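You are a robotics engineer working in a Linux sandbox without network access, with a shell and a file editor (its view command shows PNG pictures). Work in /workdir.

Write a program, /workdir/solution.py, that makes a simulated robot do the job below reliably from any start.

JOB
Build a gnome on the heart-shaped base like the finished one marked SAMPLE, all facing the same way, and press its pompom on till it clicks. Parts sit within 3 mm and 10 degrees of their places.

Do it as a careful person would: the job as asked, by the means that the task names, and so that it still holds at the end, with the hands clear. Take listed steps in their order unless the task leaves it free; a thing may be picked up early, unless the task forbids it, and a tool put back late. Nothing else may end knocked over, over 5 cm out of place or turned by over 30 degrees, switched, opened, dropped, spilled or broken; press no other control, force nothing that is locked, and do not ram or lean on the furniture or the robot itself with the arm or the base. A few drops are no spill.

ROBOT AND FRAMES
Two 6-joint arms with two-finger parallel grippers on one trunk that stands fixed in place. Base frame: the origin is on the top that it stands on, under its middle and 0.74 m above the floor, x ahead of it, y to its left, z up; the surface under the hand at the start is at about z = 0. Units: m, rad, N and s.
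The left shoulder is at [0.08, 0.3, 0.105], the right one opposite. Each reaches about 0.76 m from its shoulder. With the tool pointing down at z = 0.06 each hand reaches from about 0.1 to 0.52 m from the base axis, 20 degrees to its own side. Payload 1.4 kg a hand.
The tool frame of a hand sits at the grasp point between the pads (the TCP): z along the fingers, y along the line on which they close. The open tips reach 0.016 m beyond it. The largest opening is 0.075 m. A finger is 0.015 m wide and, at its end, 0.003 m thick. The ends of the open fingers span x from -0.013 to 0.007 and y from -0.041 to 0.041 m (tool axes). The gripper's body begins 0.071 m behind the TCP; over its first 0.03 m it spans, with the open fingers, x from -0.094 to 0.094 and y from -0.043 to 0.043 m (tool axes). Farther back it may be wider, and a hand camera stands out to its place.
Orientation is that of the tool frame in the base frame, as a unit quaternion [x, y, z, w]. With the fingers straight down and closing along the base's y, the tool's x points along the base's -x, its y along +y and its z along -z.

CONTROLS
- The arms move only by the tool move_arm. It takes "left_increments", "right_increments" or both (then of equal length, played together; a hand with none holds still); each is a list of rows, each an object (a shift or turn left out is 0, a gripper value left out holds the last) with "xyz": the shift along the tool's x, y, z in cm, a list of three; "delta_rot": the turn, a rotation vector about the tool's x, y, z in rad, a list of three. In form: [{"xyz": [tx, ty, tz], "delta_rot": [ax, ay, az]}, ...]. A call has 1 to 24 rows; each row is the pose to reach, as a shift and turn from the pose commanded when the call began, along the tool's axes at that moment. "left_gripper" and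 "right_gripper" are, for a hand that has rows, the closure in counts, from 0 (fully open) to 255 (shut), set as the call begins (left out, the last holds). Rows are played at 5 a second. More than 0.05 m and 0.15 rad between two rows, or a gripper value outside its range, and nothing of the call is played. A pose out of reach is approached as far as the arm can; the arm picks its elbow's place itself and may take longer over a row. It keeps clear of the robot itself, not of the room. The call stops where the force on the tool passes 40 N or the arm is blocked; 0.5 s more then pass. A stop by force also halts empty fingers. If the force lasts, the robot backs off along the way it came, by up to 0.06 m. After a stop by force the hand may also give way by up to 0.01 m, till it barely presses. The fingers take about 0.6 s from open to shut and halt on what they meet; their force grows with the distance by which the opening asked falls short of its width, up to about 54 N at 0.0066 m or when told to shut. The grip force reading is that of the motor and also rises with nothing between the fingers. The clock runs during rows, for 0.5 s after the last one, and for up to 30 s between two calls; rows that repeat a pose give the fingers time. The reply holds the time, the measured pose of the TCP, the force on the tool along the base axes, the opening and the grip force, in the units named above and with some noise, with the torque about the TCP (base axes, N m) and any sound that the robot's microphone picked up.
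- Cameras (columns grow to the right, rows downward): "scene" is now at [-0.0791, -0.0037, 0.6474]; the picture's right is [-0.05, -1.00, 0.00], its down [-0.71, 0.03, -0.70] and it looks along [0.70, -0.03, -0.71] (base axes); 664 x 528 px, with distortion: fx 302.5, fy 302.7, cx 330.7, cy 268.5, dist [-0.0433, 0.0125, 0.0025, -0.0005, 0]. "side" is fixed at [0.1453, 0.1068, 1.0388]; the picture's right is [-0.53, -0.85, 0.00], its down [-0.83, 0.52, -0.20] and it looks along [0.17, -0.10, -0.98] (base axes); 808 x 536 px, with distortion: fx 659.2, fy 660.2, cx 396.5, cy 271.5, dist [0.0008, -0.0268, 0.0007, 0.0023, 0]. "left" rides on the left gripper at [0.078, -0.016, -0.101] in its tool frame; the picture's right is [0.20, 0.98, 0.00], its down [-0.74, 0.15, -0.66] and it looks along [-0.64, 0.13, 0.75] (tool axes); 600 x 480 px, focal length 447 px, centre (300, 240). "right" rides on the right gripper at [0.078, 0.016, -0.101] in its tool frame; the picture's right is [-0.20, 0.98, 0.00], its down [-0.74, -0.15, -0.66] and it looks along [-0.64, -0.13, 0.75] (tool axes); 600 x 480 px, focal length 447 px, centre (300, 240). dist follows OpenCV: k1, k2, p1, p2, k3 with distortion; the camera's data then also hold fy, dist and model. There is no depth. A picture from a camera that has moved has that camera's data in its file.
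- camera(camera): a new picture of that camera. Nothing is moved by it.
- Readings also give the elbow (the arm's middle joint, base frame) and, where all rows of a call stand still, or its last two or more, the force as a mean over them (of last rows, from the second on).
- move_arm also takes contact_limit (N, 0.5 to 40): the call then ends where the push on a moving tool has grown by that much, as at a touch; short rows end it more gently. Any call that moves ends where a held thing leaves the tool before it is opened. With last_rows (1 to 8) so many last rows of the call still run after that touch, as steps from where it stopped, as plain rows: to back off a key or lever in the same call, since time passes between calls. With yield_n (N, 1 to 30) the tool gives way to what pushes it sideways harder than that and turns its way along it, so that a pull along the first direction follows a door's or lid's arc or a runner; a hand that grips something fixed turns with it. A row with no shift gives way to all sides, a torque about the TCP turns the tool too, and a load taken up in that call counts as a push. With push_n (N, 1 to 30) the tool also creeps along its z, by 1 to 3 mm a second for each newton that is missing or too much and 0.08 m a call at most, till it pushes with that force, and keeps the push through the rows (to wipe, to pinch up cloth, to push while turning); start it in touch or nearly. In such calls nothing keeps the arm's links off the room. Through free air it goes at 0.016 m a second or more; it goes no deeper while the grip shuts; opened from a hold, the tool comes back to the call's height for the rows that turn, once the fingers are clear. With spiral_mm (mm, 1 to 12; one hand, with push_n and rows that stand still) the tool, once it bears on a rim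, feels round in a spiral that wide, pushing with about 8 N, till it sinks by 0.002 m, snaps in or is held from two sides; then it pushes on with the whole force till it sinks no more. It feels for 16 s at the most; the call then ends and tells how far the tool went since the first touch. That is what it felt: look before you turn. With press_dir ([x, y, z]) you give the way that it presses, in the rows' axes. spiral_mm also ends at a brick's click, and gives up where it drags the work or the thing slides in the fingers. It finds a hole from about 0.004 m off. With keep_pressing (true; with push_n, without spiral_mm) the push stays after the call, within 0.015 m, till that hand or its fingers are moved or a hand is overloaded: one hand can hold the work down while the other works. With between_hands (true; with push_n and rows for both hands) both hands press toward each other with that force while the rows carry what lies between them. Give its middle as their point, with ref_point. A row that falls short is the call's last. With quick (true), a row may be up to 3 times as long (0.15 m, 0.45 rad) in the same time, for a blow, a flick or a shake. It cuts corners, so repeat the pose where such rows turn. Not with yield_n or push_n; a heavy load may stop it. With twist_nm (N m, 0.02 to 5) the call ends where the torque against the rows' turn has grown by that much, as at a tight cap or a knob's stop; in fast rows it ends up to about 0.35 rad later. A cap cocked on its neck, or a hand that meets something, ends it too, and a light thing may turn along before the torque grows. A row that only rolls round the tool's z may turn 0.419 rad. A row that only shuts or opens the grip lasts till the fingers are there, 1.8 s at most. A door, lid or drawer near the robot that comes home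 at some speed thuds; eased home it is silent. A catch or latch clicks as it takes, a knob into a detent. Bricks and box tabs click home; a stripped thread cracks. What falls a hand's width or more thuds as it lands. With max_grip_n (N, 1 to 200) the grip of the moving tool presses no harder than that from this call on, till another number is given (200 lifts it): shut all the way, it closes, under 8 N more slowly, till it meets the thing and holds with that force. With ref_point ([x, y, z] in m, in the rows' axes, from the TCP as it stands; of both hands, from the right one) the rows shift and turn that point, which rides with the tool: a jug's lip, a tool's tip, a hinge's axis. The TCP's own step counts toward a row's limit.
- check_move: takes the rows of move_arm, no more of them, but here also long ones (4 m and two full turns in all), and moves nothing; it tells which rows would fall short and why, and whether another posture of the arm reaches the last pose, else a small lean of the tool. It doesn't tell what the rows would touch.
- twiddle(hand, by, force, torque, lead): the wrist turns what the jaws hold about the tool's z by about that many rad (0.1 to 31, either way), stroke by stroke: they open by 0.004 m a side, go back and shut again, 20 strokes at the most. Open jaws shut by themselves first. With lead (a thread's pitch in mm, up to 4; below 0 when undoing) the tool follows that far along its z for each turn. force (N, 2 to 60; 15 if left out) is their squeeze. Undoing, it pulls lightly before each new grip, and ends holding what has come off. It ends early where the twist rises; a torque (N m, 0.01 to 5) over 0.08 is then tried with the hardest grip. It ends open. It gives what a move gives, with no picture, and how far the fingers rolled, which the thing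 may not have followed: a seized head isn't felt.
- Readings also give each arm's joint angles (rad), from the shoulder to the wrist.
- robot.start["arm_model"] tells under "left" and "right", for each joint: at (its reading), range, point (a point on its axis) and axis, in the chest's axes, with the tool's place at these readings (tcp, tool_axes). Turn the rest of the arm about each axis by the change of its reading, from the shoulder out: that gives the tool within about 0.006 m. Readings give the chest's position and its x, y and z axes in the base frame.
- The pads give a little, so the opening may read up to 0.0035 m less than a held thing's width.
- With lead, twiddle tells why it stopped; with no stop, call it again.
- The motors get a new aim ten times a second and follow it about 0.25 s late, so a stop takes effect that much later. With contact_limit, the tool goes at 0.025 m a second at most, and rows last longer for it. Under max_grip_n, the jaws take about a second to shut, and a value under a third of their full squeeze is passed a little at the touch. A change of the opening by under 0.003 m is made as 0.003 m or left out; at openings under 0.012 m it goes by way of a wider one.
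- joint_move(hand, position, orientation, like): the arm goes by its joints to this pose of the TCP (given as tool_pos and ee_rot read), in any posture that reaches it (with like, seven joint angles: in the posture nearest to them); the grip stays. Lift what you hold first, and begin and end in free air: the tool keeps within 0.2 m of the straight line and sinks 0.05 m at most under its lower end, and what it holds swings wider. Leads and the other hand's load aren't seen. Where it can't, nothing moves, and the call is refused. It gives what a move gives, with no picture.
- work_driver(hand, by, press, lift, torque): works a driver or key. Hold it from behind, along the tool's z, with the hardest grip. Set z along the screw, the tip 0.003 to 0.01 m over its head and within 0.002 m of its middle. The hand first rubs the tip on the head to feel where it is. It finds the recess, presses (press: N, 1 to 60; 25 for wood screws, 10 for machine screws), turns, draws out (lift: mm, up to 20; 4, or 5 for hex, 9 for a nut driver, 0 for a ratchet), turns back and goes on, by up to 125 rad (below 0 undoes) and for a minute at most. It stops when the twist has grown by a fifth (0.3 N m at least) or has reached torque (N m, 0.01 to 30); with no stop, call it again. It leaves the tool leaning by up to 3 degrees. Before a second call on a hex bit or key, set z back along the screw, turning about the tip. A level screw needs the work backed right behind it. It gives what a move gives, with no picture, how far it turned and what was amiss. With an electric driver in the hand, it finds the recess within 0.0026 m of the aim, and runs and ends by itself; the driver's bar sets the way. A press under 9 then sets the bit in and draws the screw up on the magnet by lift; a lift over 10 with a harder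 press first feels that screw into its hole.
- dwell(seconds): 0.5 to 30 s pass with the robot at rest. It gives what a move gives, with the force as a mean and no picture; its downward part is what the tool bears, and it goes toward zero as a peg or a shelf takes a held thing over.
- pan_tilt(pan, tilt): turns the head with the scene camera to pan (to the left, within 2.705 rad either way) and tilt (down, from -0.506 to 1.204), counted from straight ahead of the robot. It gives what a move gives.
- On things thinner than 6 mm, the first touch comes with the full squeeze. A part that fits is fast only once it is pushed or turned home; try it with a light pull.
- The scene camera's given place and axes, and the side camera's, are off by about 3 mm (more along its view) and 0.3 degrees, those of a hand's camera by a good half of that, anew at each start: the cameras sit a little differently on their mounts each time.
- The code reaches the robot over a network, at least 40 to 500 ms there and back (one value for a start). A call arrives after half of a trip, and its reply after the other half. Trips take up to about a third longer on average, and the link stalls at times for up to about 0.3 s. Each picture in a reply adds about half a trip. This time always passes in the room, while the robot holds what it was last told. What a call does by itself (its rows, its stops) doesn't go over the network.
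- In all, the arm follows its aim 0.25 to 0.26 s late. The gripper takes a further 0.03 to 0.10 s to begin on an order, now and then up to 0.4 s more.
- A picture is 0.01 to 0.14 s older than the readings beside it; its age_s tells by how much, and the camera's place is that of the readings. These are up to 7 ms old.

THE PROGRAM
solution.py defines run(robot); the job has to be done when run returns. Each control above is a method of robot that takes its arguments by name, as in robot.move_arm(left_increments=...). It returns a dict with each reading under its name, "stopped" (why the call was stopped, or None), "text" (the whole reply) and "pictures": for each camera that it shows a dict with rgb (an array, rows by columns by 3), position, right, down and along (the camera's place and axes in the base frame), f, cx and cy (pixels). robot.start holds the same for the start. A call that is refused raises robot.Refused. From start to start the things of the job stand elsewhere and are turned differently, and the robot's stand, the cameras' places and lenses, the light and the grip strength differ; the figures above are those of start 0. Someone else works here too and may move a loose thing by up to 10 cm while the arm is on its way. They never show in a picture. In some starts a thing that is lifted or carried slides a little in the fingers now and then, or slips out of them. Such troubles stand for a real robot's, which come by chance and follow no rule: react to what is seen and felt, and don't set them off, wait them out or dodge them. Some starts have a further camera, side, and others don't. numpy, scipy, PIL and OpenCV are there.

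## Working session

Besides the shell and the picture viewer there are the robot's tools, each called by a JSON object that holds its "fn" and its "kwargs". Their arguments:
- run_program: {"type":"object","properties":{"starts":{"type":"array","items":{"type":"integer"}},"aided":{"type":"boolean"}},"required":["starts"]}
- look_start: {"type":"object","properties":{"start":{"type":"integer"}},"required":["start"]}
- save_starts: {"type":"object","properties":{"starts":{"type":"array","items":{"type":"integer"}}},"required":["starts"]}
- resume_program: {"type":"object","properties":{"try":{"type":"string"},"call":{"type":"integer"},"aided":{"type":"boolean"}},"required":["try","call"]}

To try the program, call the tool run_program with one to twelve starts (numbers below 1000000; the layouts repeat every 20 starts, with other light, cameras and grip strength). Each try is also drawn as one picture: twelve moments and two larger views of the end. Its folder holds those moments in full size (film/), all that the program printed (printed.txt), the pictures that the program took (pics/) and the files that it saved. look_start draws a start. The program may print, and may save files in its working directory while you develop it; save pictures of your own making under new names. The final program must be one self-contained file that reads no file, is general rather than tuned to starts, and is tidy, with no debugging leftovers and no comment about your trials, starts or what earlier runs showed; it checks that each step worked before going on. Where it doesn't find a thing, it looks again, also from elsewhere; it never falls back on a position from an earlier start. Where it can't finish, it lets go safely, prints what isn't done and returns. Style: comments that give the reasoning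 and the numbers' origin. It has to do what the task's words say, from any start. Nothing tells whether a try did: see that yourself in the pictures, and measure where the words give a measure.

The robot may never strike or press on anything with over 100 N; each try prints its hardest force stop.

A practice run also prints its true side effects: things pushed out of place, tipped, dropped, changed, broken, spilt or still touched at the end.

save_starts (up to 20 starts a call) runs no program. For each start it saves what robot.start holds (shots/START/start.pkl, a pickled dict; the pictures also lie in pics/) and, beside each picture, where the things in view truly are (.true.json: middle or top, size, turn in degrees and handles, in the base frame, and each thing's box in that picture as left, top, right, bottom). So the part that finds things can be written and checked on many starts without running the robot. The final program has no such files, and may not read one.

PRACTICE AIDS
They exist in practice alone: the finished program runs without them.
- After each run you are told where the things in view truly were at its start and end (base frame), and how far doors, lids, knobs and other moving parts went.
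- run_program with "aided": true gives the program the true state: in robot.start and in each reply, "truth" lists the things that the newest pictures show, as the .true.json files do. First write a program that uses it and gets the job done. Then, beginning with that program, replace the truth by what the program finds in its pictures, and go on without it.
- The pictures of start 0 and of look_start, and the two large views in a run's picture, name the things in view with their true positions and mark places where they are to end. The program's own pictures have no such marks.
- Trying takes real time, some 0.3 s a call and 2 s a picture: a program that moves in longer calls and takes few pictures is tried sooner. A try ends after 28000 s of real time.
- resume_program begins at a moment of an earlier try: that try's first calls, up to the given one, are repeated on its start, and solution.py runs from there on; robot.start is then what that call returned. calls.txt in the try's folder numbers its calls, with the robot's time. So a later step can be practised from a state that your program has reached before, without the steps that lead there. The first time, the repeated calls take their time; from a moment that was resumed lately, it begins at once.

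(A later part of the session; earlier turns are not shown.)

```bash
cd /workdir; cat src/10_geometry* src/20_kinematics* src/30_solids* src/40_models*
```

```text
from collections import namedtuple
from copy import copy, deepcopy
from functools import cached_property, lru_cache
from itertools import product

import cv2
import numpy as np
from scipy.sparse.csgraph import dijkstra
from scipy.spatial import ConvexHull
from scipy.spatial.distance import cdist
from scipy.spatial.transform import Rotation

MM = 0.001
DEG = np.pi / 180
UP = np.array([0.0, 0.0, 1.0])


# ---------------------------------------------------------------- poses
# A pose is a 4 x 4 matrix. A twist is a shift of its origin and a turn about
# that origin, six numbers along the axes of the frame that the pose is given in.

def rot(v):
    return cv2.Rodrigues(np.array(v, float))[0]


def turn_of(R):
    return Rotation.from_matrix(R).as_rotvec()


def rot_x(a):
    c, s = np.cos(a), np.sin(a)
    return np.array([[1, 0, 0], [0, c, -s], [0, s, c]])


def rot_y(a):
    c, s = np.cos(a), np.sin(a)
    return np.array([[c, 0, s], [0, 1, 0], [-s, 0, c]])


def rot_z(a):
    c, s = np.cos(a), np.sin(a)
    return np.array([[c, -s, 0], [s, c, 0], [0, 0, 1]])


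def pose(R=np.eye(3), p=(0, 0, 0)):
    T = np.eye(4)
    T[:3, :3], T[:3, 3] = R, p
    return T


def standing(x, y, z, yaw=0.0):
    return pose(rot_z(yaw), (x, y, z))


def inv(T):
    return pose(T[:3, :3].T, -T[:3, :3].T @ T[:3, 3])


def put(T, points):
    return np.asarray(points) @ T[:3, :3].T + T[:3, 3]


def shifted(T, shift):
    return pose(T[:3, :3], T[:3, 3] + shift)


def nudged(T, twist):
    return pose(rot(twist[3:]) @ T[:3, :3], T[:3, 3] + twist[:3])


def twist_to(T, start):
    return np.r_[T[:3, 3] - start[:3, 3], turn_of(T[:3, :3] @ start[:3, :3].T)]


def carry(arm):
    """Matrix that takes a twist to a point lying `arm` from its origin."""
    M = np.eye(6)
    M[:3, 3:] = np.cross(np.eye(3), arm).T
    return M


def both(R):
    return np.kron(np.eye(2), R)


def yaw_of(T):
    return np.arctan2(T[1, 0] - T[0, 1], T[0, 0] + T[1, 1])


def tilt_of(T):
    return np.arccos(np.clip(T[2, 2], -1, 1))


def wrap(a, period=2 * np.pi):
    return (a + period / 2) % period - period / 2


def norm(v, axis=None):
    return np.linalg.norm(v, axis=axis)


def unit(v):
    return v / (norm(v) + 1e-12)


# ---------------------------------------------------------------- arm kinematics
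# Lengths and ranges are those of the robot's arm_model, read with the upper
# arm upright and the tool pointing down. Its third joint is a dummy and left out.

SIDE = {"left": 1, "right": -1}
OTHER = {"left": "right", "right": "left"}
JOINT_MIN = np.array([-2.583, -1.535, 0.035, -1.535, 0.035, -2.059])
JOINT_MAX = np.array([3.019, 2.059, 3.054, 1.535, 3.106, 2.059])
SHOULDER = np.array([0.02, 0, 0.105])
UPPER_ARM = 0.264
FOREARM = np.array([0.245, 0, 0.06])
WRIST_DROP = 0.074
WRIST_TO_TCP = np.array([0.044, 0, 0.1663])
TOOL_DOWN = np.diag([-1.0, 1, -1])


def arm_foot(hand):
    return np.array([0.06, 0.3 * SIDE[hand], 0])


def attitude(azimuth, pitch):
    """Tool axes with the jaws closing level, the fingers leaning out of the vertical by `pitch`."""
    return rot_z(azimuth) @ rot_y(-pitch) @ TOOL_DOWN


def linkage(hand, q):
    """Tool pose, and a point on and the direction of each joint's axis."""
    s = SIDE[hand]
    plane = rot_z(-s * q[0])
    fore = q[1] + q[2] - np.pi / 2
    link = plane @ rot_y(fore + q[3] - np.pi / 2)
    shoulder = arm_foot(hand) + plane @ SHOULDER
    elbow = shoulder + plane @ rot_y(q[1])[:, 2] * UPPER_ARM
    wrist = elbow + plane @ rot_y(fore) @ FOREARM
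    centre = wrist - link[:, 2] * WRIST_DROP
    flange = link @ rot_x(s * (q[4] - np.pi / 2))
    R = flange @ rot_z(s * q[5]) @ TOOL_DOWN
    points = np.array([arm_foot(hand), shoulder, elbow, wrist, centre, centre])
    axes = np.array([-s * UP, plane[:, 1], plane[:, 1], plane[:, 1], s * link[:, 0], s * flange[:, 2]])
    return pose(R, centre + R @ WRIST_TO_TCP), points, axes


def forward(hand, q):
    return linkage(hand, q)[0]


def jacobian(hand, q):
    T, points, axes = linkage(hand, q)
    return np.vstack([np.cross(axes, T[:3, 3] - points).T, axes.T])


def inverse(hand, T, margin=None):
    """Elbow-up joint angles; with a margin, None unless all of them keep it to their limits."""
    s = SIDE[hand]
    centre = T[:3, 3] - T[:3, :3] @ WRIST_TO_TCP - arm_foot(hand)
    azimuth = np.arctan2(centre[1], centre[0])
    M = rot_z(-azimuth) @ T[:3, :3] @ TOOL_DOWN
    pitch = np.arctan2(M[0, 2], M[2, 2])
    side, roll = -np.arcsin(np.clip(M[1, 2], -1, 1)), np.arctan2(M[1, 0], M[1, 1])
    x = np.hypot(centre[0], centre[1]) - SHOULDER[0] + WRIST_DROP * np.sin(pitch)
    z = centre[2] - SHOULDER[2] + WRIST_DROP * np.cos(pitch)
    reach, length = np.hypot(x, z), norm(FOREARM)
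    # A nearly stretched elbow turns much for a small step of the tool.
    if margin is not None and not 0.12 < reach < UPPER_ARM + length - 0.003 - 0.1 * margin:
        return None
    cosine = (UPPER_ARM ** 2 + reach ** 2 - length ** 2) / (2 * UPPER_ARM * reach)
    upper = np.arctan2(x, z) - np.arccos(np.clip(cosine, -1, 1))
    fore = (np.arctan2(x - UPPER_ARM * np.sin(upper), z - UPPER_ARM * np.cos(upper))
            - np.arctan2(FOREARM[0], FOREARM[2]))
    q = np.array([-s * azimuth, upper, fore - upper + np.pi / 2, pitch - fore + np.pi / 2,
                  s * side + np.pi / 2, s * roll])
    if margin is not None and (np.any(q < JOINT_MIN + margin) or np.any(q > JOINT_MAX - margin)):
        return None
    return q


def weight_levers(hand, q):
    """Lever of the weight that hangs beyond each joint; the links bend in proportion to it."""
    T, points, axes = linkage(hand, q)
    masses = np.array([points[2], points[3], points[4] + 0.06 * T[:3, 2]])
    levers = np.zeros(6)
    for joint, first in ((1, 0), (2, 1), (3, 2), (4, 2)):
        levers[joint] = -axes[joint] @ np.cross(masses[first:].mean(0) - points[joint], UP)
    return levers


# ---------------------------------------------------------------- shapes
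# A model is a list of convex solids and flat marks. Both can tell which of
# their edges an eye sees, and a solid also which points it hides from that eye.

class Piece:
    def moved(self, T):
        other = copy(self)
        other.a, other.b, other.points, other.middle = (put(T, p) for p in (self.a, self.b, self.points, self.middle))
        other.normals, other.planes = [n @ T[:3, :3].T for n in self.normals], self.planes @ inv(T)
        return other


class Solid(Piece):
    def __init__(self, points, drawn=True, crease=25 * DEG):
        points = np.asarray(points, float) * MM
        hull = ConvexHull(points)
        faces = hull.equations
        self.drawn = drawn
        self.planes = faces[np.unique(faces.round(5), axis=0, return_index=True)[1]]
        i, k = np.nonzero(hull.neighbors > np.arange(len(faces))[:, None])
        j = hull.neighbors[i, k]
        cosine = (faces[i, :3] * faces[j, :3]).sum(1)
        bent = cosine < 1 - 1e-7
        i, j, k = i[bent], j[bent], k[bent]
        self.a, self.b = points[hull.simplices[i, (k + 1) % 3]], points[hull.simplices[i, (k + 2) % 3]]
        self.normals = faces[i, :3], faces[j, :3]
        self.sharp = cosine[bent] < np.cos(crease)
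        self.points = points[hull.vertices]
        self.middle = (points.min(0) + points.max(0)) / 2
        self.radius = norm(points - self.middle, 1).max()

    def edges(self, eye):
        one, two = (((eye - self.a) * n).sum(1) > 0 for n in self.normals)
        seen = (one ^ two) | (one & two & self.sharp)
        return self.a[seen], self.b[seen]

    def hides(self, points, eye, grow):
        way = eye - points
        t = np.clip(((self.middle - points) * way).sum(1) / (way * way).sum(1), 0, 1)
        hidden = norm(points + t[:, None] * way - self.middle, 1) < self.radius + grow
        if hidden.any():
            height = points[hidden] @ self.planes[:, :3].T + self.planes[:, 3] - grow
            rate = way[hidden] @ self.planes[:, :3].T
            rate[abs(rate) < 1e-12] = 1e-12
            t = -height / rate
            hidden[hidden] = np.where(rate < 0, t, 0).max(1).clip(0) < np.where(rate > 0, t, 1).min(1)
        return hidden

    def distance(self, points):
        """A lower bound of each point's distance; it is exact opposite a face."""
        far = norm(points - self.middle, 1) - self.radius
        near = far < 0.08
        far[near] = np.maximum(far[near], (points[near] @ self.planes[:, :3].T + self.planes[:, 3]).max(1))
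        return far


class Mark(Piece):
    """A closed line on an upward face: the rim of a hole or of a plate."""
    drawn, normals, planes = True, [UP], np.zeros((0, 4))

    def __init__(self, points):
        self.points = self.a = np.asarray(points, float) * MM
        self.b = np.roll(self.a, 1, 0)
        self.middle = (self.a.min(0) + self.a.max(0)) / 2

    def edges(self, eye):
        count = len(self.a) if unit(eye - self.middle) @ self.normals[0] > 0.1 else 0
        return self.a[:count], self.b[:count]

    def hides(self, points, eye, grow):
        return np.zeros(len(points), bool)


def level(outline, z):
    return np.c_[outline, np.full(len(outline), z)]


def circle(radius, middle=(0, 0), corners=36):
    a = np.arange(corners) * 2 * np.pi / corners
    return np.c_[np.cos(a), np.sin(a)] * radius + middle


def rectangle(width, depth, middle=(0, 0)):
    return np.array([[1, 1], [-1, 1], [-1, -1], [1, -1]]) * [width / 2, depth / 2] + middle


def mirrored(half):
    half = np.asarray(half, float)
    return np.vstack([half, half[half[:, 0] > 0][::-1] * [-1, 1]])


def loft(sections, **options):
    return Solid(np.vstack([level(outline, z) for outline, z in sections]), **options)


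def prism(outline, bottom, top, **options):
    return loft([(outline, bottom), (outline, top)], **options)


def lathe(profile, middle=(0, 0), **options):
    return loft([(circle(radius, middle), z) for radius, z in profile], **options)


def ball(radius, height, lowest=-88 * DEG):
    return lathe([(radius * np.cos(a), height + radius * np.sin(a))
                  for a in np.linspace(lowest, 88 * DEG, 17)], crease=90 * DEG)


# ---------------------------------------------------------------- the kit
# Millimetres, measured on close-ups of the parts. A model stands on its origin
# and faces its -y. Solids that are not drawn only hide and obstruct.

HEART = np.array([[0, 40.3], [0.5, 42.1], [4.9, 49.4], [12.3, 59.7], [22.9, 69.9], [36.2, 76.8], [50.5, 78.4],
                  [63.9, 74.0], [75.0, 64.7], [82.5, 51.6], [85.0, 36.2], [82.3, 20.4], [75.0, 5.3], [63.9, -9.1],
                  [50.4, -22.7], [36.2, -36.0], [22.9, -48.7], [12.2, -60.3], [4.6, -69.8], [0, -75.7]])
POST, POST_TOP = (-14, 20), 128.3
SLOT = (52, 32)
NOSE_HOLE = (0, -33.5)
BALL_HEIGHT = {"nose": 16.0, "pompom": 11.5}


def plate(bottom):
    return [Mark(level(mirrored(HEART), bottom + 20))] + [
        prism(HEART * [side, 1], bottom, bottom + 20, drawn=False) for side in (1, -1)]


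def slab(width, depth, height):
    return [Mark(level(rectangle(width, depth), height)), prism(rectangle(width, depth), 0, height, drawn=False)]


def square_hole(height):
    return Mark(level(rectangle(9.65, 9.65), height))


def toe(side):
    sole = circle(1, corners=24) * [12.5, 19.45] @ rot_z(side * 10 * DEG)[:2, :2].T
    return loft([(sole * size + [side * 15.5, -27], z) for size, z in
                 [(0.8, 0), (1, 3), (0.965, 9), (0.555, 14.1), (0.05, 15.9)]], crease=90 * DEG)


def stake_half(side):
    return Solid([[side * x * 0.32, y, 77.3 + z * 0.315] for x, z in HEART for y in (-2.1, 2.1)], crease=50 * DEG)


MODELS = {
    "base": plate(0) + [Mark(level(rectangle(12.6, 4.85, SLOT), 20)),
                        loft([(rectangle(side, side, POST), z) for side, z in
                              [(8.95, 20), (8.95, POST_TOP - 1.9), (6.95, POST_TOP)]], crease=40 * DEG)],
    "sample": slab(190, 170, 30) + plate(30) + [
        lathe([(30, 50), (30, 140), (13, 242)], POST, drawn=False),
        prism(rectangle(56, 40, (-14, -10)), 50, 148, drawn=False),
        prism(rectangle(55, 6, SLOT), 50, 137, drawn=False)],
    "beard board": slab(190, 200, 15) + [lathe([(21.9, 15), (21.9, 68.8)], (-45, 60)),
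                                         prism(rectangle(9, 9, (-45, 60)), 69, 80, drawn=False)],
    "hat board": slab(190, 200, 28),
    "shoes": [lathe([(20, 0), (21, 2.5), (21, 13), (20.1, 16)], crease=50 * DEG), square_hole(16), toe(1), toe(-1)],
    "body": [lathe([(25.3, 0), (27.5, 5), (27.9, 11), (27.4, 20), (25.7, 32), (22.2, 55)], crease=50 * DEG),
             square_hole(55)],
    "beard": [lathe([(22.55, 0), (22.55, 12)]), square_hole(12),
              prism(mirrored([[20.1, -5], [19.1, -29.6], [8, -42.1]]), 0.5, 8.35),
              Mark(level(circle(3.0, NOSE_HOLE, 16), 8.35)),
              Solid([[side * x, y, z] for side in (1, -1) for x, y, z in
                     [(22, -22, 0), (22, -22, -12), (18, -34, 0), (16, -34, -14), (6, -42, 0), (5, -42, -20),
                      (1, -36, -47), (8, -28, -25)]], drawn=False)],
    "nose": [ball(9.5, BALL_HEIGHT["nose"]), lathe([(2, 0), (2.45, 0.8), (2.45, 8)], crease=50 * DEG)],
    "stake": [stake_half(1), stake_half(-1), prism(rectangle(12.1, 4), 0, 66)],
    "hat": [lathe([(22.8, 0), (23.5, 3), (23.2, 7), (22.2, 13), (6.15, 84.1)], crease=40 * DEG),
            lathe([(2.8, 84.1), (2.8, 92.9), (1.8, 93.9)], crease=90 * DEG)],
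    "pompom": [ball(12.46, BALL_HEIGHT["pompom"], -67 * DEG)],
}

# Where the kit keeps each part. This is only where to look first.
STOCK = {"shoes": ("beard board", (-45, -35, 15)), "body": ("beard board", (45, 50, 15)),
         "beard": ("beard board", (-45, 60, 69)), "nose": ("beard board", (45, -55, 7.2)),
         "stake": ("hat board", (-45, 75, 3)), "hat": ("hat board", (55, 55, 28)),
         "pompom": ("hat board", (-20, -42, 28))}
BOARD_HEIGHT = {"beard board": 15 * MM, "hat board": 28 * MM}

# Where each part ends, as on the sample.
SEAT = {"shoes": ("base", (*POST, 20)), "body": ("base", (*POST, 36)), "beard": ("base", (*POST, 91)),
        "nose": ("beard", (*NOSE_HOLE, 1.3)), "stake": ("base", (*SLOT, 7)), "hat": ("base", (*POST, 103)),
        "pompom": ("hat", (0, 0, 85))}


def offset(millimetres):
    return pose(p=np.array(millimetres) * MM)


# ---------------------------------------------------------------- the hands
# Millimetres in the tool frame, measured with one hand's camera on the other hand.

# Sections of a finger: z, least and greatest x, and its inner and outer face beyond half the opening.
FINGER = np.array([[15, -5.06, 5.71, 0, 2.7], [2.4, -16.66, 5.93, 0, 4.84], [-11.66, -29.16, 5.77, 0.73, 7.44],
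                   [-36, -52.2, 5.83, 2.5, 17.5], [-60, -90, 7, 2.5, 28]])
FULL_OPENING = 0.0751
HAND_BODY = [prism(rectangle(115, 130, (-37, 0)), -90, -58, drawn=False),
             lathe([(32, -200), (32, -90)], (-44, 0), drawn=False)]


@lru_cache(64)
def hand_model(opening):
    def section(side, z, low, high, inner, outer):
        return [[x, side * (opening / MM / 2 + y), z] for x in (low, high) for y in (inner, outer)]

    return HAND_BODY + [Solid(section(side, *FINGER[k]) + section(side, *FINGER[k + 1]), k < 2, 100 * DEG)
                        for k in range(4) for side in (1, -1)]
```

```bash
cd /workdir; cat src/50_edges* src/55_belief*
```

```text
# ---------------------------------------------------------------- edges in pictures

class Picture:
    """A camera's picture without distortion, with its colour gradients."""

    def __init__(self, data):
        self.f = data["f"]
        self.centre = np.array([data["cx"], data["cy"]]) - 0.5
        self.rgb = np.ascontiguousarray(data["rgb"])
        if data.get("dist") is not None:
            lens, square = (np.array([[self.f, 0, self.centre[0]], [0, fy, self.centre[1]], [0, 0, 1]])
                            for fy in (data["fy"], self.f))
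            self.rgb = cv2.undistort(self.rgb, lens, np.array(data["dist"]), None, square)
        self.size = np.array(self.rgb.shape[1::-1])
        u, _, v = np.linalg.svd(np.c_[data["right"], data["down"], data["along"]])
        self.told = pose(u @ v, data["position"])
        self.tied = set()

    @cached_property
    def gradients(self):
        # The root brings out edges between dark things, such as shoes and fingers.
        smooth = cv2.GaussianBlur(np.sqrt(self.rgb.astype(np.float32) / 255 + 0.01), (0, 0), 0.7)
        return cv2.Sobel(smooth, -1, 1, 0, scale=1 / 8), cv2.Sobel(smooth, -1, 0, 1, scale=1 / 8)

    @cached_property
    def halved(self):
        (cx, cy), axes = (self.centre + 0.5) / 2, dict(zip(("right", "down", "along", "position"), self.told[:3].T))
        rgb = cv2.resize(self.rgb, None, fx=0.5, fy=0.5, interpolation=cv2.INTER_AREA)
        return Picture(dict(axes, rgb=rgb, f=self.f / 2, cx=cx, cy=cy))

    def project(self, eye, points):
        local = (points - eye[:3, 3]) @ eye[:3, :3]
        return local[..., :2] / np.maximum(local[..., 2:], MM) * self.f + self.centre

    def inside(self, pixels, border=4):
        return np.all((pixels > border) & (pixels < self.size - 1 - border), -1)

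    def slope(self, eye, points, normals):
        """Pixels that each point's image moves along its normal, per metre of each axis."""
        local = (points - eye[:3, 3]) @ eye[:3, :3]
        along = -(normals * local[:, :2]).sum(1) / local[:, 2]
        return np.c_[normals, along] * (self.f / local[:, 2:]) @ eye[:3, :3].T

    @cached_property
    def nearness(self):
        """For 12 directions, a map that falls from 1 with the distance to an edge facing that way."""
        gx, gy = self.gradients
        xx, yy, xy = (gx * gx).sum(2), (gy * gy).sum(2), (gx * gy).sum(2)
        angle, strength = 0.5 * np.arctan2(2 * xy, xx - yy), np.sqrt(np.hypot(xx - yy, 2 * xy))
        y, x = np.indices(angle.shape, np.float32)
        ridge = strength > 0.012
        for sign in (1, -1):
            ridge &= strength >= cv2.remap(strength, x + sign * np.cos(angle), y + sign * np.sin(angle), cv2.INTER_LINEAR)
        others = [np.uint8(~ridge | (abs(np.cos(angle - k * np.pi / 12)) < 0.955)) for k in range(12)]
        return [np.exp(-cv2.distanceTransform(other, cv2.DIST_L2, 3).clip(0, 60) / 2.5) for other in others]

    def slide(self, pixels, normals, reach):
        """Mean nearness of an outline to edges, for every shift up to `reach` pixels."""
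        facing = np.round(np.arctan2(normals[:, 1], normals[:, 0]) * 12 / np.pi).astype(int) % 12
        # Beyond the border the outline gets what it would get by chance.
        padded = {k: np.pad(self.nearness[k], reach, constant_values=0.2) for k in set(facing)}
        width = 2 * reach + 1
        total = np.zeros((width, width), np.float32)
        for (u, v), k in zip(np.round(pixels).astype(int), facing):
            total += padded[k][v:v + width, u:u + width]
        return total / len(pixels)

    def probe(self, pixels, normals, spread):
        """Offset along each normal to the likeliest edge within `spread` pixels, and trust in it (0 to 1)."""
        reach = np.ceil(2.5 * spread + 1)
        steps = np.arange(-reach, reach + 0.1, 0.5)
        tangents = normals @ [[0, -1], [1, 0]]
        gx = gy = 0
        for aside in (-1.5, 0, 1.5):
            grid = np.float32((pixels + aside * tangents)[:, None] + steps[:, None] * normals[:, None])
            gx = gx + cv2.remap(self.gradients[0], grid, None, cv2.INTER_LINEAR) / 3
            gy = gy + cv2.remap(self.gradients[1], grid, None, cv2.INTER_LINEAR) / 3
        across, along = (norm(gx * d[:, 0, None, None] + gy * d[:, 1, None, None], 2) for d in (normals, tangents))
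        before, peak, after = across[:, :-2], across[:, 1:-1], across[:, 2:]
        is_edge = (peak > before) & (peak >= after) & (along[:, 1:-1] < 0.5 * peak)
        offset = is_edge * (steps[1:-1] + 0.25 * (after - before) / np.maximum(2 * peak - before - after, 1e-9))
        # 0.015 a pixel is some three times the gradient of the cameras' grain.
        trust = (is_edge * peak ** 2 / (peak ** 2 + 0.015 ** 2) * np.sqrt(peak / (across.max(1)[:, None] + 1e-9))
                 * np.exp(-0.5 * (offset / spread) ** 2))
        best = np.arange(len(pixels)), trust.argmax(1)
        return offset[best], trust[best]


def hidden(points, eye, screens):
    """Which points the screens, each (model, pose, margin), hide from the eye."""
    covered = np.zeros(len(points), bool)
    for model, T, margin in screens:
        back = inv(T)
        local, local_eye = put(back, points), put(back, eye[:3, 3])
        for piece in model:
            covered |= piece.hides(local, local_eye, margin)
    return covered


def outline(picture, eye, model, T, screens=(), spacing=3.0):
    """Points on the visible edges of a model: in the room, in the picture, and their outward normals there."""
    local_eye = put(inv(T), eye[:3, 3])
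    found = [np.zeros((0, 10))]
    for index, piece in enumerate(model):
        a, b = piece.edges(local_eye) if piece.drawn else ((), ())
        if len(a):
            lengths = norm(picture.project(eye, put(T, a)) - picture.project(eye, put(T, b)), 1).clip(0, 1500)
            ends = np.cumsum(lengths)
            marks = np.arange(spacing / 2, ends[-1], spacing)
            k = np.searchsorted(ends, marks)
            way = (b - a)[k]
            found.append(np.c_[a[k] + way * ((ends[k] - marks) / lengths[k])[:, None], way / norm(way, 1)[:, None],
                               np.tile(piece.middle, (len(k), 1)), np.full(len(k), index)])
    found = np.vstack(found)
    points = put(T, found[:, :3])
    found = found[picture.inside(picture.project(eye, points)) & ((points - eye[:3, 3]) @ eye[:3, 2] > 0.02)]
    covered = hidden(put(T, found[:, :3]), eye, screens)
    # Seams between solids are no edges; marks lie on a solid and are lifted clear of it for this test.
    is_mark = np.array([isinstance(piece, Mark) for piece in model])[found[:, 9].astype(int)]
    lifted = found[:, :3] + np.outer(is_mark, 0.3 * MM * UP)
    for index, piece in enumerate(model):
        covered |= piece.hides(lifted, local_eye, 0.1 * MM) & (found[:, 9] != index)
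    found = found[~covered]
    pixels, ahead, middles = (picture.project(eye, put(T, p))
                              for p in (found[:, :3], found[:, :3] + 0.1 * MM * found[:, 3:6], found[:, 6:9]))
    normals = (ahead - pixels) @ [[0, 1], [-1, 0]]
    normals /= norm(normals, 1)[:, None] + 1e-12
    normals[(normals * (pixels - middles)).sum(1) < 0] *= -1
    return put(T, found[:, :3]), pixels, normals, found[:, 9].astype(int)


class Match:
    """Fit of a model's outline to a picture, given the covariance `doubt` of its twist from T.

    It yields the twist, its quality (mean trust in the outline's points: about 0.8 where
    the thing is, 0.3 anywhere else) and what the picture alone tells, as normal equations.
    """

    def __init__(self, picture, eye, model, T, doubt, screens=(), guide=None):
        """Where the doubt is wide, `guide(doubt)` may give a first twist in place of the coarse search."""
        self.picture, self.eye, self.model, self.T, self.doubt, self.screens = picture, eye, model, T, doubt, screens
        self.twist, self.quality, self.count, self.surprise = np.zeros(6), 0.0, 0, 0.0
        points, pixels, normals, rates = self.trace(self.twist)
        self.in_view = len(points) >= 12
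        if self.in_view:
            guesses, spread = [np.zeros(6)], np.sqrt((rates @ doubt * rates).sum(1).max())
            if guide and spread > 1.5:
                guesses = [guide(doubt)]
            elif spread > 1.5:
                # A picture of half the size halves the spread, and blurs the patterns on the parts.
                halve = spread > 9 and pixels.std(0).max() > 20 and picture.size[0] > 100
                if halve:
                    guesses.append(Match(picture.halved, eye, model, T, doubt, screens).twist)
                if not halve or spread < 30:
                    guesses += self.guesses(points, normals, rates)
            self.twist = max((self.refine(guess, (3.5, 2.5, 1.7)) for guess in guesses), key=lambda fit: fit[0])[1]
            self.twist = self.refine(self.twist, (1.4, 1.1, 1.0))[1]

    def trace(self, twist):
        T = nudged(self.T, twist)
        size = max(norm(piece.points - piece.middle, 1).max() for piece in self.model)
        spacing = np.clip(size * self.picture.f / norm(T[:3, 3] - self.eye[:3, 3]) / 20, 1.5, 5)
        points, pixels, normals, _ = outline(self.picture, self.eye, self.model, T, self.screens, spacing)
        slope = self.picture.slope(self.eye, points, normals)
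        return points, pixels, normals, np.c_[slope, np.cross(points - T[:3, 3], slope)]

    def guesses(self, points, normals, rates):
        """The few best twists of a coarse search: slides across the picture, at several turns and distances."""
        picture, eye, middle = self.picture, self.eye, points.mean(0)
        slope = picture.slope(eye, np.array([middle, middle]), np.eye(2))
        drift = np.c_[slope, np.cross(middle - self.T[:3, 3], slope)]
        scatter = drift @ self.doubt @ drift.T + 0.5 * np.eye(2)
        weight = np.linalg.inv(scatter)
        follow = self.doubt @ drift.T @ weight
        variances, ways = np.linalg.eigh(self.doubt - follow @ drift @ self.doubt)
        root = ways * np.sqrt(variances.clip(0))
        _, sizes, modes = np.linalg.svd(rates @ root / np.sqrt(len(rates)), full_matrices=False)
        # Steps of 2.5 pixels along the two modes that deform the outline most, out to 2.5 sigma.
        steps = [np.arange(-n, n + 1) * 2.5 / max(n, 1) for n in np.minimum(sizes[:2], (7, 2)).astype(int)]
        reach = int(min(3 * np.sqrt(scatter.diagonal().max()) + 2, 110))
        shifts = np.indices((2 * reach + 1,) * 2)[::-1].reshape(2, -1).T - reach
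        penalty = (shifts @ weight * shifts).sum(1)
        found = []
        for amounts in product(*steps):
            twist = root @ modes[:2].T @ amounts
            pixels = picture.project(eye, put(nudged(self.T, twist) @ inv(self.T), points))
            inside = picture.inside(pixels)
            if inside.sum() >= 8:
                score = picture.slide(pixels[inside], normals[inside], reach).ravel()
                score = score - 0.008 * (penalty + np.dot(amounts, amounts))
                found.append((score.max(), twist + follow @ shifts[score.argmax()]))
        return [twist for _, twist in sorted(found, key=lambda guess: -guess[0])[:3]]

    def solve(self, doubt):
        """The likeliest twist under a given doubt, and its squared size in sigmas."""
        pull = np.linalg.solve(np.eye(6) + self.information @ doubt, self.evidence)
        return doubt @ pull, pull @ doubt @ pull

    def refine(self, twist, spreads):
        for spread in spreads:
            points, pixels, normals, rates = self.trace(twist)
            self.count = len(points)
            if self.count < 12:
                self.quality = 0.0
                return -np.inf, twist
            offsets, trust = self.picture.probe(pixels, normals, spread)
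            self.quality = trust.mean()
            weights = trust / max(1, 0.7 * spread) ** 2
            offsets = offsets + rates @ twist
            # Blur and shading move all edges outward or inward alike, by some 0.3 pixels: that is left free.
            common, total = weights @ rates, weights.sum() + 1 / 0.3 ** 2
            self.information = rates.T @ (rates * weights[:, None]) - np.outer(common, common) / total
            self.evidence = rates.T @ (weights * offsets) - common * (weights @ offsets) / total
            twist, self.surprise = self.solve(self.doubt)
        return self.quality - 0.004 * self.surprise, twist


# ---------------------------------------------------------------- belief

def sigmas(shift, turn):
    """Six standard deviations of a twist from millimetres and degrees, one or three of each."""
    return np.r_[np.broadcast_to(shift, 3) * MM, np.broadcast_to(turn, 3) * DEG]


def read_joints(reply, hand):
    """The joints read in steps of 1.5 mrad. The tool's pose, told to 0.1 mm and 2 mrad, refines them."""
    q = np.delete(reply[hand + "_joint angles"], 2)
    told = pose(Rotation.from_quat(reply[hand + "_ee_rot"]).as_matrix(), reply[hand + "_tool_pos"])
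    scale = 0.0005 / sigmas(0.07, 0.035)
    J = scale[:, None] * jacobian(hand, q)
    return q + np.linalg.solve(J.T @ J + np.eye(6), J.T @ (scale * twist_to(told, forward(hand, q))))


class Belief:
    """One Kalman filter over the errors of both arms, the cameras' mounts and the poses of all things.

    The readings are millimetres and degrees off, while the fits have play of under a millimetre.
    Every picture ties its camera to what it shows, so that the filter learns the arms as they work.
    Cameras and things are frames that hang on a parent: the room (None), a hand or another thing.
    """

    # What the model of an arm leaves unexplained; it changes gradually with the posture.
    WOBBLE = sigmas((0.35, 0.35, 0.5), 0.09)
    JOLT = sigmas(2, 0.5)

    def __init__(self, start):
        self.P, self.slot, self.terms, self.parent, self.local = np.zeros((0, 0)), {}, {}, {}, {}
        self.q, self.opening, self.slack, self.views, self.wall = {}, {}, {}, {}, NEAREST_WALL
        for hand in SIDE:
            # Six offsets of the joints, the sag of the four loaded ones, and the backlash of the first.
            self.add_terms(hand, np.r_[np.array([1.5, 1.5, 1.5, 2, 2, 4]) * DEG, [0.07] * 4, 0.07 * DEG])
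            self.terms[hand][10] = 0.14 * DEG
            self.add_terms(hand + " foot", sigmas((4, 4, 1.5), (0.6, 0.7, 0.01)))
            self.add_terms(hand + " wobble", self.WOBBLE)
            self.q[hand], self.slack[hand] = read_joints(start, hand), 0.0
            self.opening[hand] = start[hand + "_gripper_width"]
            mount = inv(forward(hand, self.q[hand])) @ Picture(start["pictures"][hand]).told
            self.place(hand + " camera", hand, mount, sigmas(2, 0.2))
            self.place(hand + " fingers", hand, pose(), sigmas(0.05, 0.02))

    def reserve(self, name, sigma):
        if name not in self.slot:
            self.slot[name] = slice(len(self.P), len(self.P) + len(sigma))
            self.P = np.pad(self.P, (0, len(sigma)))
        own = self.slot[name]
        self.P[own, :] = self.P[:, own] = 0
        self.P[own, own] = np.diag(sigma ** 2)

    def add_terms(self, name, sigma):
        self.reserve(name, sigma)
        self.terms[name] = np.zeros(len(sigma))

    def place(self, name, parent, local, sigma):
        self.reserve(name, sigma)
        self.parent[name], self.local[name] = parent, local

    def loosen(self, name, sigma):
        """Allow that a frame has moved by this much, along its parent's axes."""
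        self.P[self.slot[name], self.slot[name]] += np.diag(sigma ** 2)

    def fade(self, name, kept, sigma):
        """Keep a share of what is known about errors that change by chance."""
        self.P[self.slot[name], :] *= kept
        self.P[:, self.slot[name]] *= kept
        self.terms[name] *= kept
        self.loosen(name, sigma * np.sqrt(1 - kept ** 2))

    def family(self, name):
        """A frame and all things that hang on it."""
        return [name] + [kin for child in self.things() if self.parent[child] == name for kin in self.family(child)]

    def supposing(self, poses={}, postures={}):
        """A belief for planning, with things put elsewhere in the room or arms in other postures."""
        other = copy(self)
        other.local, other.q = {**self.local, **poses}, {**self.q, **postures}
        other.parent = {**self.parent, **dict.fromkeys(poses)}
        return other

    def things(self):
        return [name for name in MODELS if name in self.local]

    def root(self, name):
        """The hand that carries a frame, or None."""
        return name if name is None or name in SIDE else self.root(self.parent[name])

    def moved(self, hand, postures):
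        """Take an arm's way to a new reading."""
        way = np.diff(np.vstack([self.q[hand], postures]), axis=0)
        # The first link trails its motor by the gear's backlash, which some 4 mrad take up.
        for step in way[:, 0]:
            self.slack[hand] = np.clip(self.slack[hand] - step / 0.002, -1, 1)
        length = norm(way, 1).sum()
        self.fade(hand + " wobble", np.exp(-length / 0.8) * (1 - min(0.15, length / 0.04)), self.WOBBLE)
        self.q[hand] = postures[-1]

    def joint_rates(self, hand, q):
        return np.c_[np.eye(6), np.diag(weight_levers(hand, q))[:, 1:5], self.slack[hand] * np.eye(6)[0]]

    def foot_rates(self, hand, q):
        return carry(forward(hand, q)[:3, 3] - arm_foot(hand))

    def stray(self, hand, q):
        return self.foot_rates(hand, q) @ self.terms[hand + " foot"] + self.terms[hand + " wobble"]

    def tool_at(self, hand, q):
        """Where the tool truly is when the joints read q."""
        return nudged(forward(hand, q + self.joint_rates(hand, q) @ self.terms[hand]), self.stray(hand, q))

    def joints_for(self, hand, T, margin=None):
        """What the joints read when the tool truly is at T."""
        q = inverse(hand, T)
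        for _ in range(2):
            true = inverse(hand, nudged(T, -self.stray(hand, q)), margin)
            if true is None:
                return None
            q = true - self.joint_rates(hand, q) @ self.terms[hand]
        within = margin is None or (np.all(q > JOINT_MIN + margin) and np.all(q < JOINT_MAX - margin))
        return q if within else None

    def pose(self, name):
        if name is None:
            return pose()
        if name in SIDE:
            return self.tool_at(name, self.q[name])
        return self.pose(self.parent[name]) @ self.local[name]

    def joint_effects(self, hand, name):
        """The twist of a hand, or of what it holds, for a turn of each joint."""
        true = self.q[hand] + self.joint_rates(hand, self.q[hand]) @ self.terms[hand]
        return carry(self.pose(name)[:3, 3] - self.pose(hand)[:3, 3]) @ jacobian(hand, true)

    def rates(self, name):
        """How a frame's twist in the room depends on the errors."""
        J = np.zeros((6, len(self.P)))
        if name in SIDE:
            J[:, self.slot[name]] = jacobian(name, self.q[name]) @ self.joint_rates(name, self.q[name])
            J[:, self.slot[name + " foot"]] = self.foot_rates(name, self.q[name])
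            J[:, self.slot[name + " wobble"]] = np.eye(6)
        elif name is not None:
            R = self.pose(self.parent[name])[:3, :3]
            J = carry(R @ self.local[name][:3, 3]) @ self.rates(self.parent[name])
            J[:, self.slot[name]] += both(R)
        return J

    def rates_from(self, name, other):
        """The same for a frame's twist as another frame sees it, still along the room's axes."""
        return self.rates(name) - carry(self.pose(name)[:3, 3] - self.pose(other)[:3, 3]) @ self.rates(other)

    def doubt(self, name, other):
        H = self.rates_from(name, other)
        return H @ self.P @ H.T

    def sight(self, name, camera, T, sigma):
        """Put a thing where a camera shows it: it shares that camera's errors, besides its own `sigma`."""
        self.place(name, camera, inv(self.pose(camera)) @ T, np.zeros(6))
        self.hang(name, None)
        # It stands on something level, so an error of the camera moves it along the line of sight instead.
        ray = T[:3, 3] - self.pose(camera)[:3, 3]
        change = np.eye(len(self.P))
        change[self.slot[name], self.slot[name]] = np.diag([1, 1, 1, 0, 0, 1.0])
        change[self.slot[name], self.slot[name].start + 2] -= np.r_[ray / ray[2], 0, 0, 0]
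        self.P = change @ self.P @ change.T
        self.loosen(name, sigma)

    def stand(self, name, height, sigma):
        """Let a thing in the room come to stand upright on something level, give or take `sigma`."""
        T, own = self.pose(name), self.slot[name]
        self.local[name] = standing(T[0, 3], T[1, 3], height, yaw_of(T))
        known = slice(own.start + 2, own.start + 5)
        self.P[known, :] = self.P[:, known] = 0
        self.loosen(name, sigma)

    def hang(self, name, parent):
        """Give a frame another parent without moving it."""
        change = np.eye(len(self.P))
        change[self.slot[name]] = both(self.pose(parent)[:3, :3].T) @ self.rates_from(name, parent)
        self.P = change @ self.P @ change.T
        self.parent[name], self.local[name] = parent, inv(self.pose(parent)) @ self.pose(name)

    def view_bias(self, name, camera, points, f):
        """Name and rates of the error that a thing's fit has in one view, from flaws of its model and the light.

        It stays while the view does, so that looking twice tells what has changed but makes nothing surer.
        """
        key, T, eye = f"{name} from {camera}", self.pose(name), self.pose(camera)
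        middle, view = points.mean(0), put(inv(T), eye[:3, 3])
        ray = middle - eye[:3, 3]
        if key not in self.terms:
            self.add_terms(key, np.ones(6))
        self.fade(key, np.exp(-norm(view - self.views.get(key, view)) / (0.3 * norm(ray))), np.ones(6))
        self.views[key] = view
        # Edges are some 0.3 pixels off. That tells little on place and roll, more on distance and lean.
        error = np.hypot(0.3 * norm(ray) / f, 0.08 * MM)
        angle = error / np.sqrt(points.var(0).sum())
        right = unit(np.cross(eye[:3, 1], ray))
        axes = np.c_[right, np.cross(unit(ray), right), unit(ray)]
        sizes = np.diag([error, error, 1.3 * angle * norm(ray), 2.5 * angle, 2.5 * angle, angle])
        return key, carry(T[:3, 3] - middle) @ both(axes) @ sizes

    def absorb(self, H, match, noise):
        PH = self.P @ H.T
        gain = PH @ np.linalg.inv(np.eye(6) + match.information @ (H @ PH + noise))
        step = gain @ match.evidence
        self.P -= gain @ match.information @ PH.T
        self.P = (self.P + self.P.T) / 2
        for key in self.terms:
            self.terms[key] += step[self.slot[key]]
        for key in self.local:
            self.local[key] = nudged(self.local[key], step[self.slot[key]])

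    def model(self, name):
        return MODELS[name] if name in MODELS else hand_model(round(self.opening[name.split()[0]], 4))

    def screens(self, *but):
        """All that may hide something. An edge close beside a finger is left out too, lest it be mistaken."""
        return ([(MODELS[name], self.pose(name), 0.2 * MM) for name in self.things() if name not in but]
                + [(self.model(name), self.pose(name), 1.2 * MM)
                   for name in ("left fingers", "right fingers") if name not in but])

    def see(self, picture, camera, name, moved_by=None):
        """Fit a frame's model to a picture and learn from it. Gives the merit of the fit: 0 if there is none.

        If it does not fit where it should be, it may have moved by the standard deviations `moved_by`.
        """
        eye, model, screens, family = self.pose(camera), self.model(name), self.screens(name), self.family(name)
        points = outline(picture, eye, model, self.pose(name), screens)[0]
        if len(points) < 8:
            return 0
        key, bias = self.view_bias(name, camera, points, picture.f)
        H = self.rates_from(name, camera)
        H[:, self.slot[key]] = bias
        noise = 0.4 ** 2 * bias @ bias.T
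        T, doubt, share = nudged(self.pose(name), bias @ self.terms[key]), H @ self.P @ H.T + noise, 0

        def guide(doubt):
            # A bare outline is easily mistaken; together with all that stands on the thing it is not.
            whole = [piece.moved(inv(self.pose(name)) @ self.pose(kin)) for kin in family for piece in MODELS[kin]]
            return Match(picture, eye, whole, T, doubt, self.screens(*family)).twist

        def fit(doubt):
            return Match(picture, eye, model, T, doubt, screens, guide if family[1:] else None)

        match = fit(doubt)
        if match.in_view and moved_by is not None and (match.quality < 0.62 or match.surprise > 14):
            # The thing may have moved, or an arm between it and the camera, unless this picture has just placed that.
            arms = ({self.root(name)} ^ {self.root(camera)}) - picture.tied - {None}
            loose = {name: moved_by, **{hand + " wobble": self.JOLT for hand in arms}}
            extra = sum(H[:, self.slot[key]] * sigma ** 2 @ H[:, self.slot[key]].T for key, sigma in loose.items())
            wider = fit(doubt + extra)
            if wider.quality > max(0.5, match.quality + (0.1 if match.surprise < 14 else -0.02)) and wider.surprise < 20:
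                # No more is given up of what is known than the picture calls for.
                share = next((s for s in (0, 0.04, 0.08, 0.16, 0.3, 0.6) if wider.solve(doubt + s ** 2 * extra)[1] < 8), 1)
                for key, sigma in loose.items():
                    self.loosen(key, share * sigma)
                match = wider
        if match.quality < 0.45 or match.surprise > 30:
            return 0
        self.absorb(H, match, noise)
        picture.tied |= {self.root(name)} ^ {self.root(camera)}
        return (match.quality - 0.3) * (1 - 0.3 * share) / 0.5

    def see_all(self, picture, camera, leeways, wanted):
        """Learn from all things near a camera, and give those that fit.

        What is fitted first corrects the camera, and so narrows the search for the rest.
        If they then fit badly, the first may have been mistaken, and another is tried as the first.
        """
        eye, trials = self.pose(camera), []
        shown = {name: len(outline(picture, eye, MODELS[name], self.pose(name), self.screens(name), 6)[0])
                 for name in self.things() if norm(self.pose(name)[:3, 3] - eye[:3, 3]) < 0.45}
        weights = {name: np.sqrt(count) * (2 if name in wanted else 1)
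                   for name, count in shown.items() if count > (3 if name in wanted else 15)}
        order = sorted(weights, key=lambda name: -weights[name])
        for first in order[:3]:
            trial, picture.tied = deepcopy(self), set()
            merits = {name: trial.see(picture, camera, name, leeways[name]) for name in sorted(order, key=first.__ne__)}
            score = sum(weights[name] * merits[name] for name in order) / sum(weights.values())
            trials.append((score - 0.03 * len(trials), trial, {name for name in order if merits[name]}))
            if score > 0.75:
                break
        _, trial, seen = max(trials, key=lambda trial: trial[0], default=(0, self, set()))
        self.__dict__ = trial.__dict__
        return seen
```

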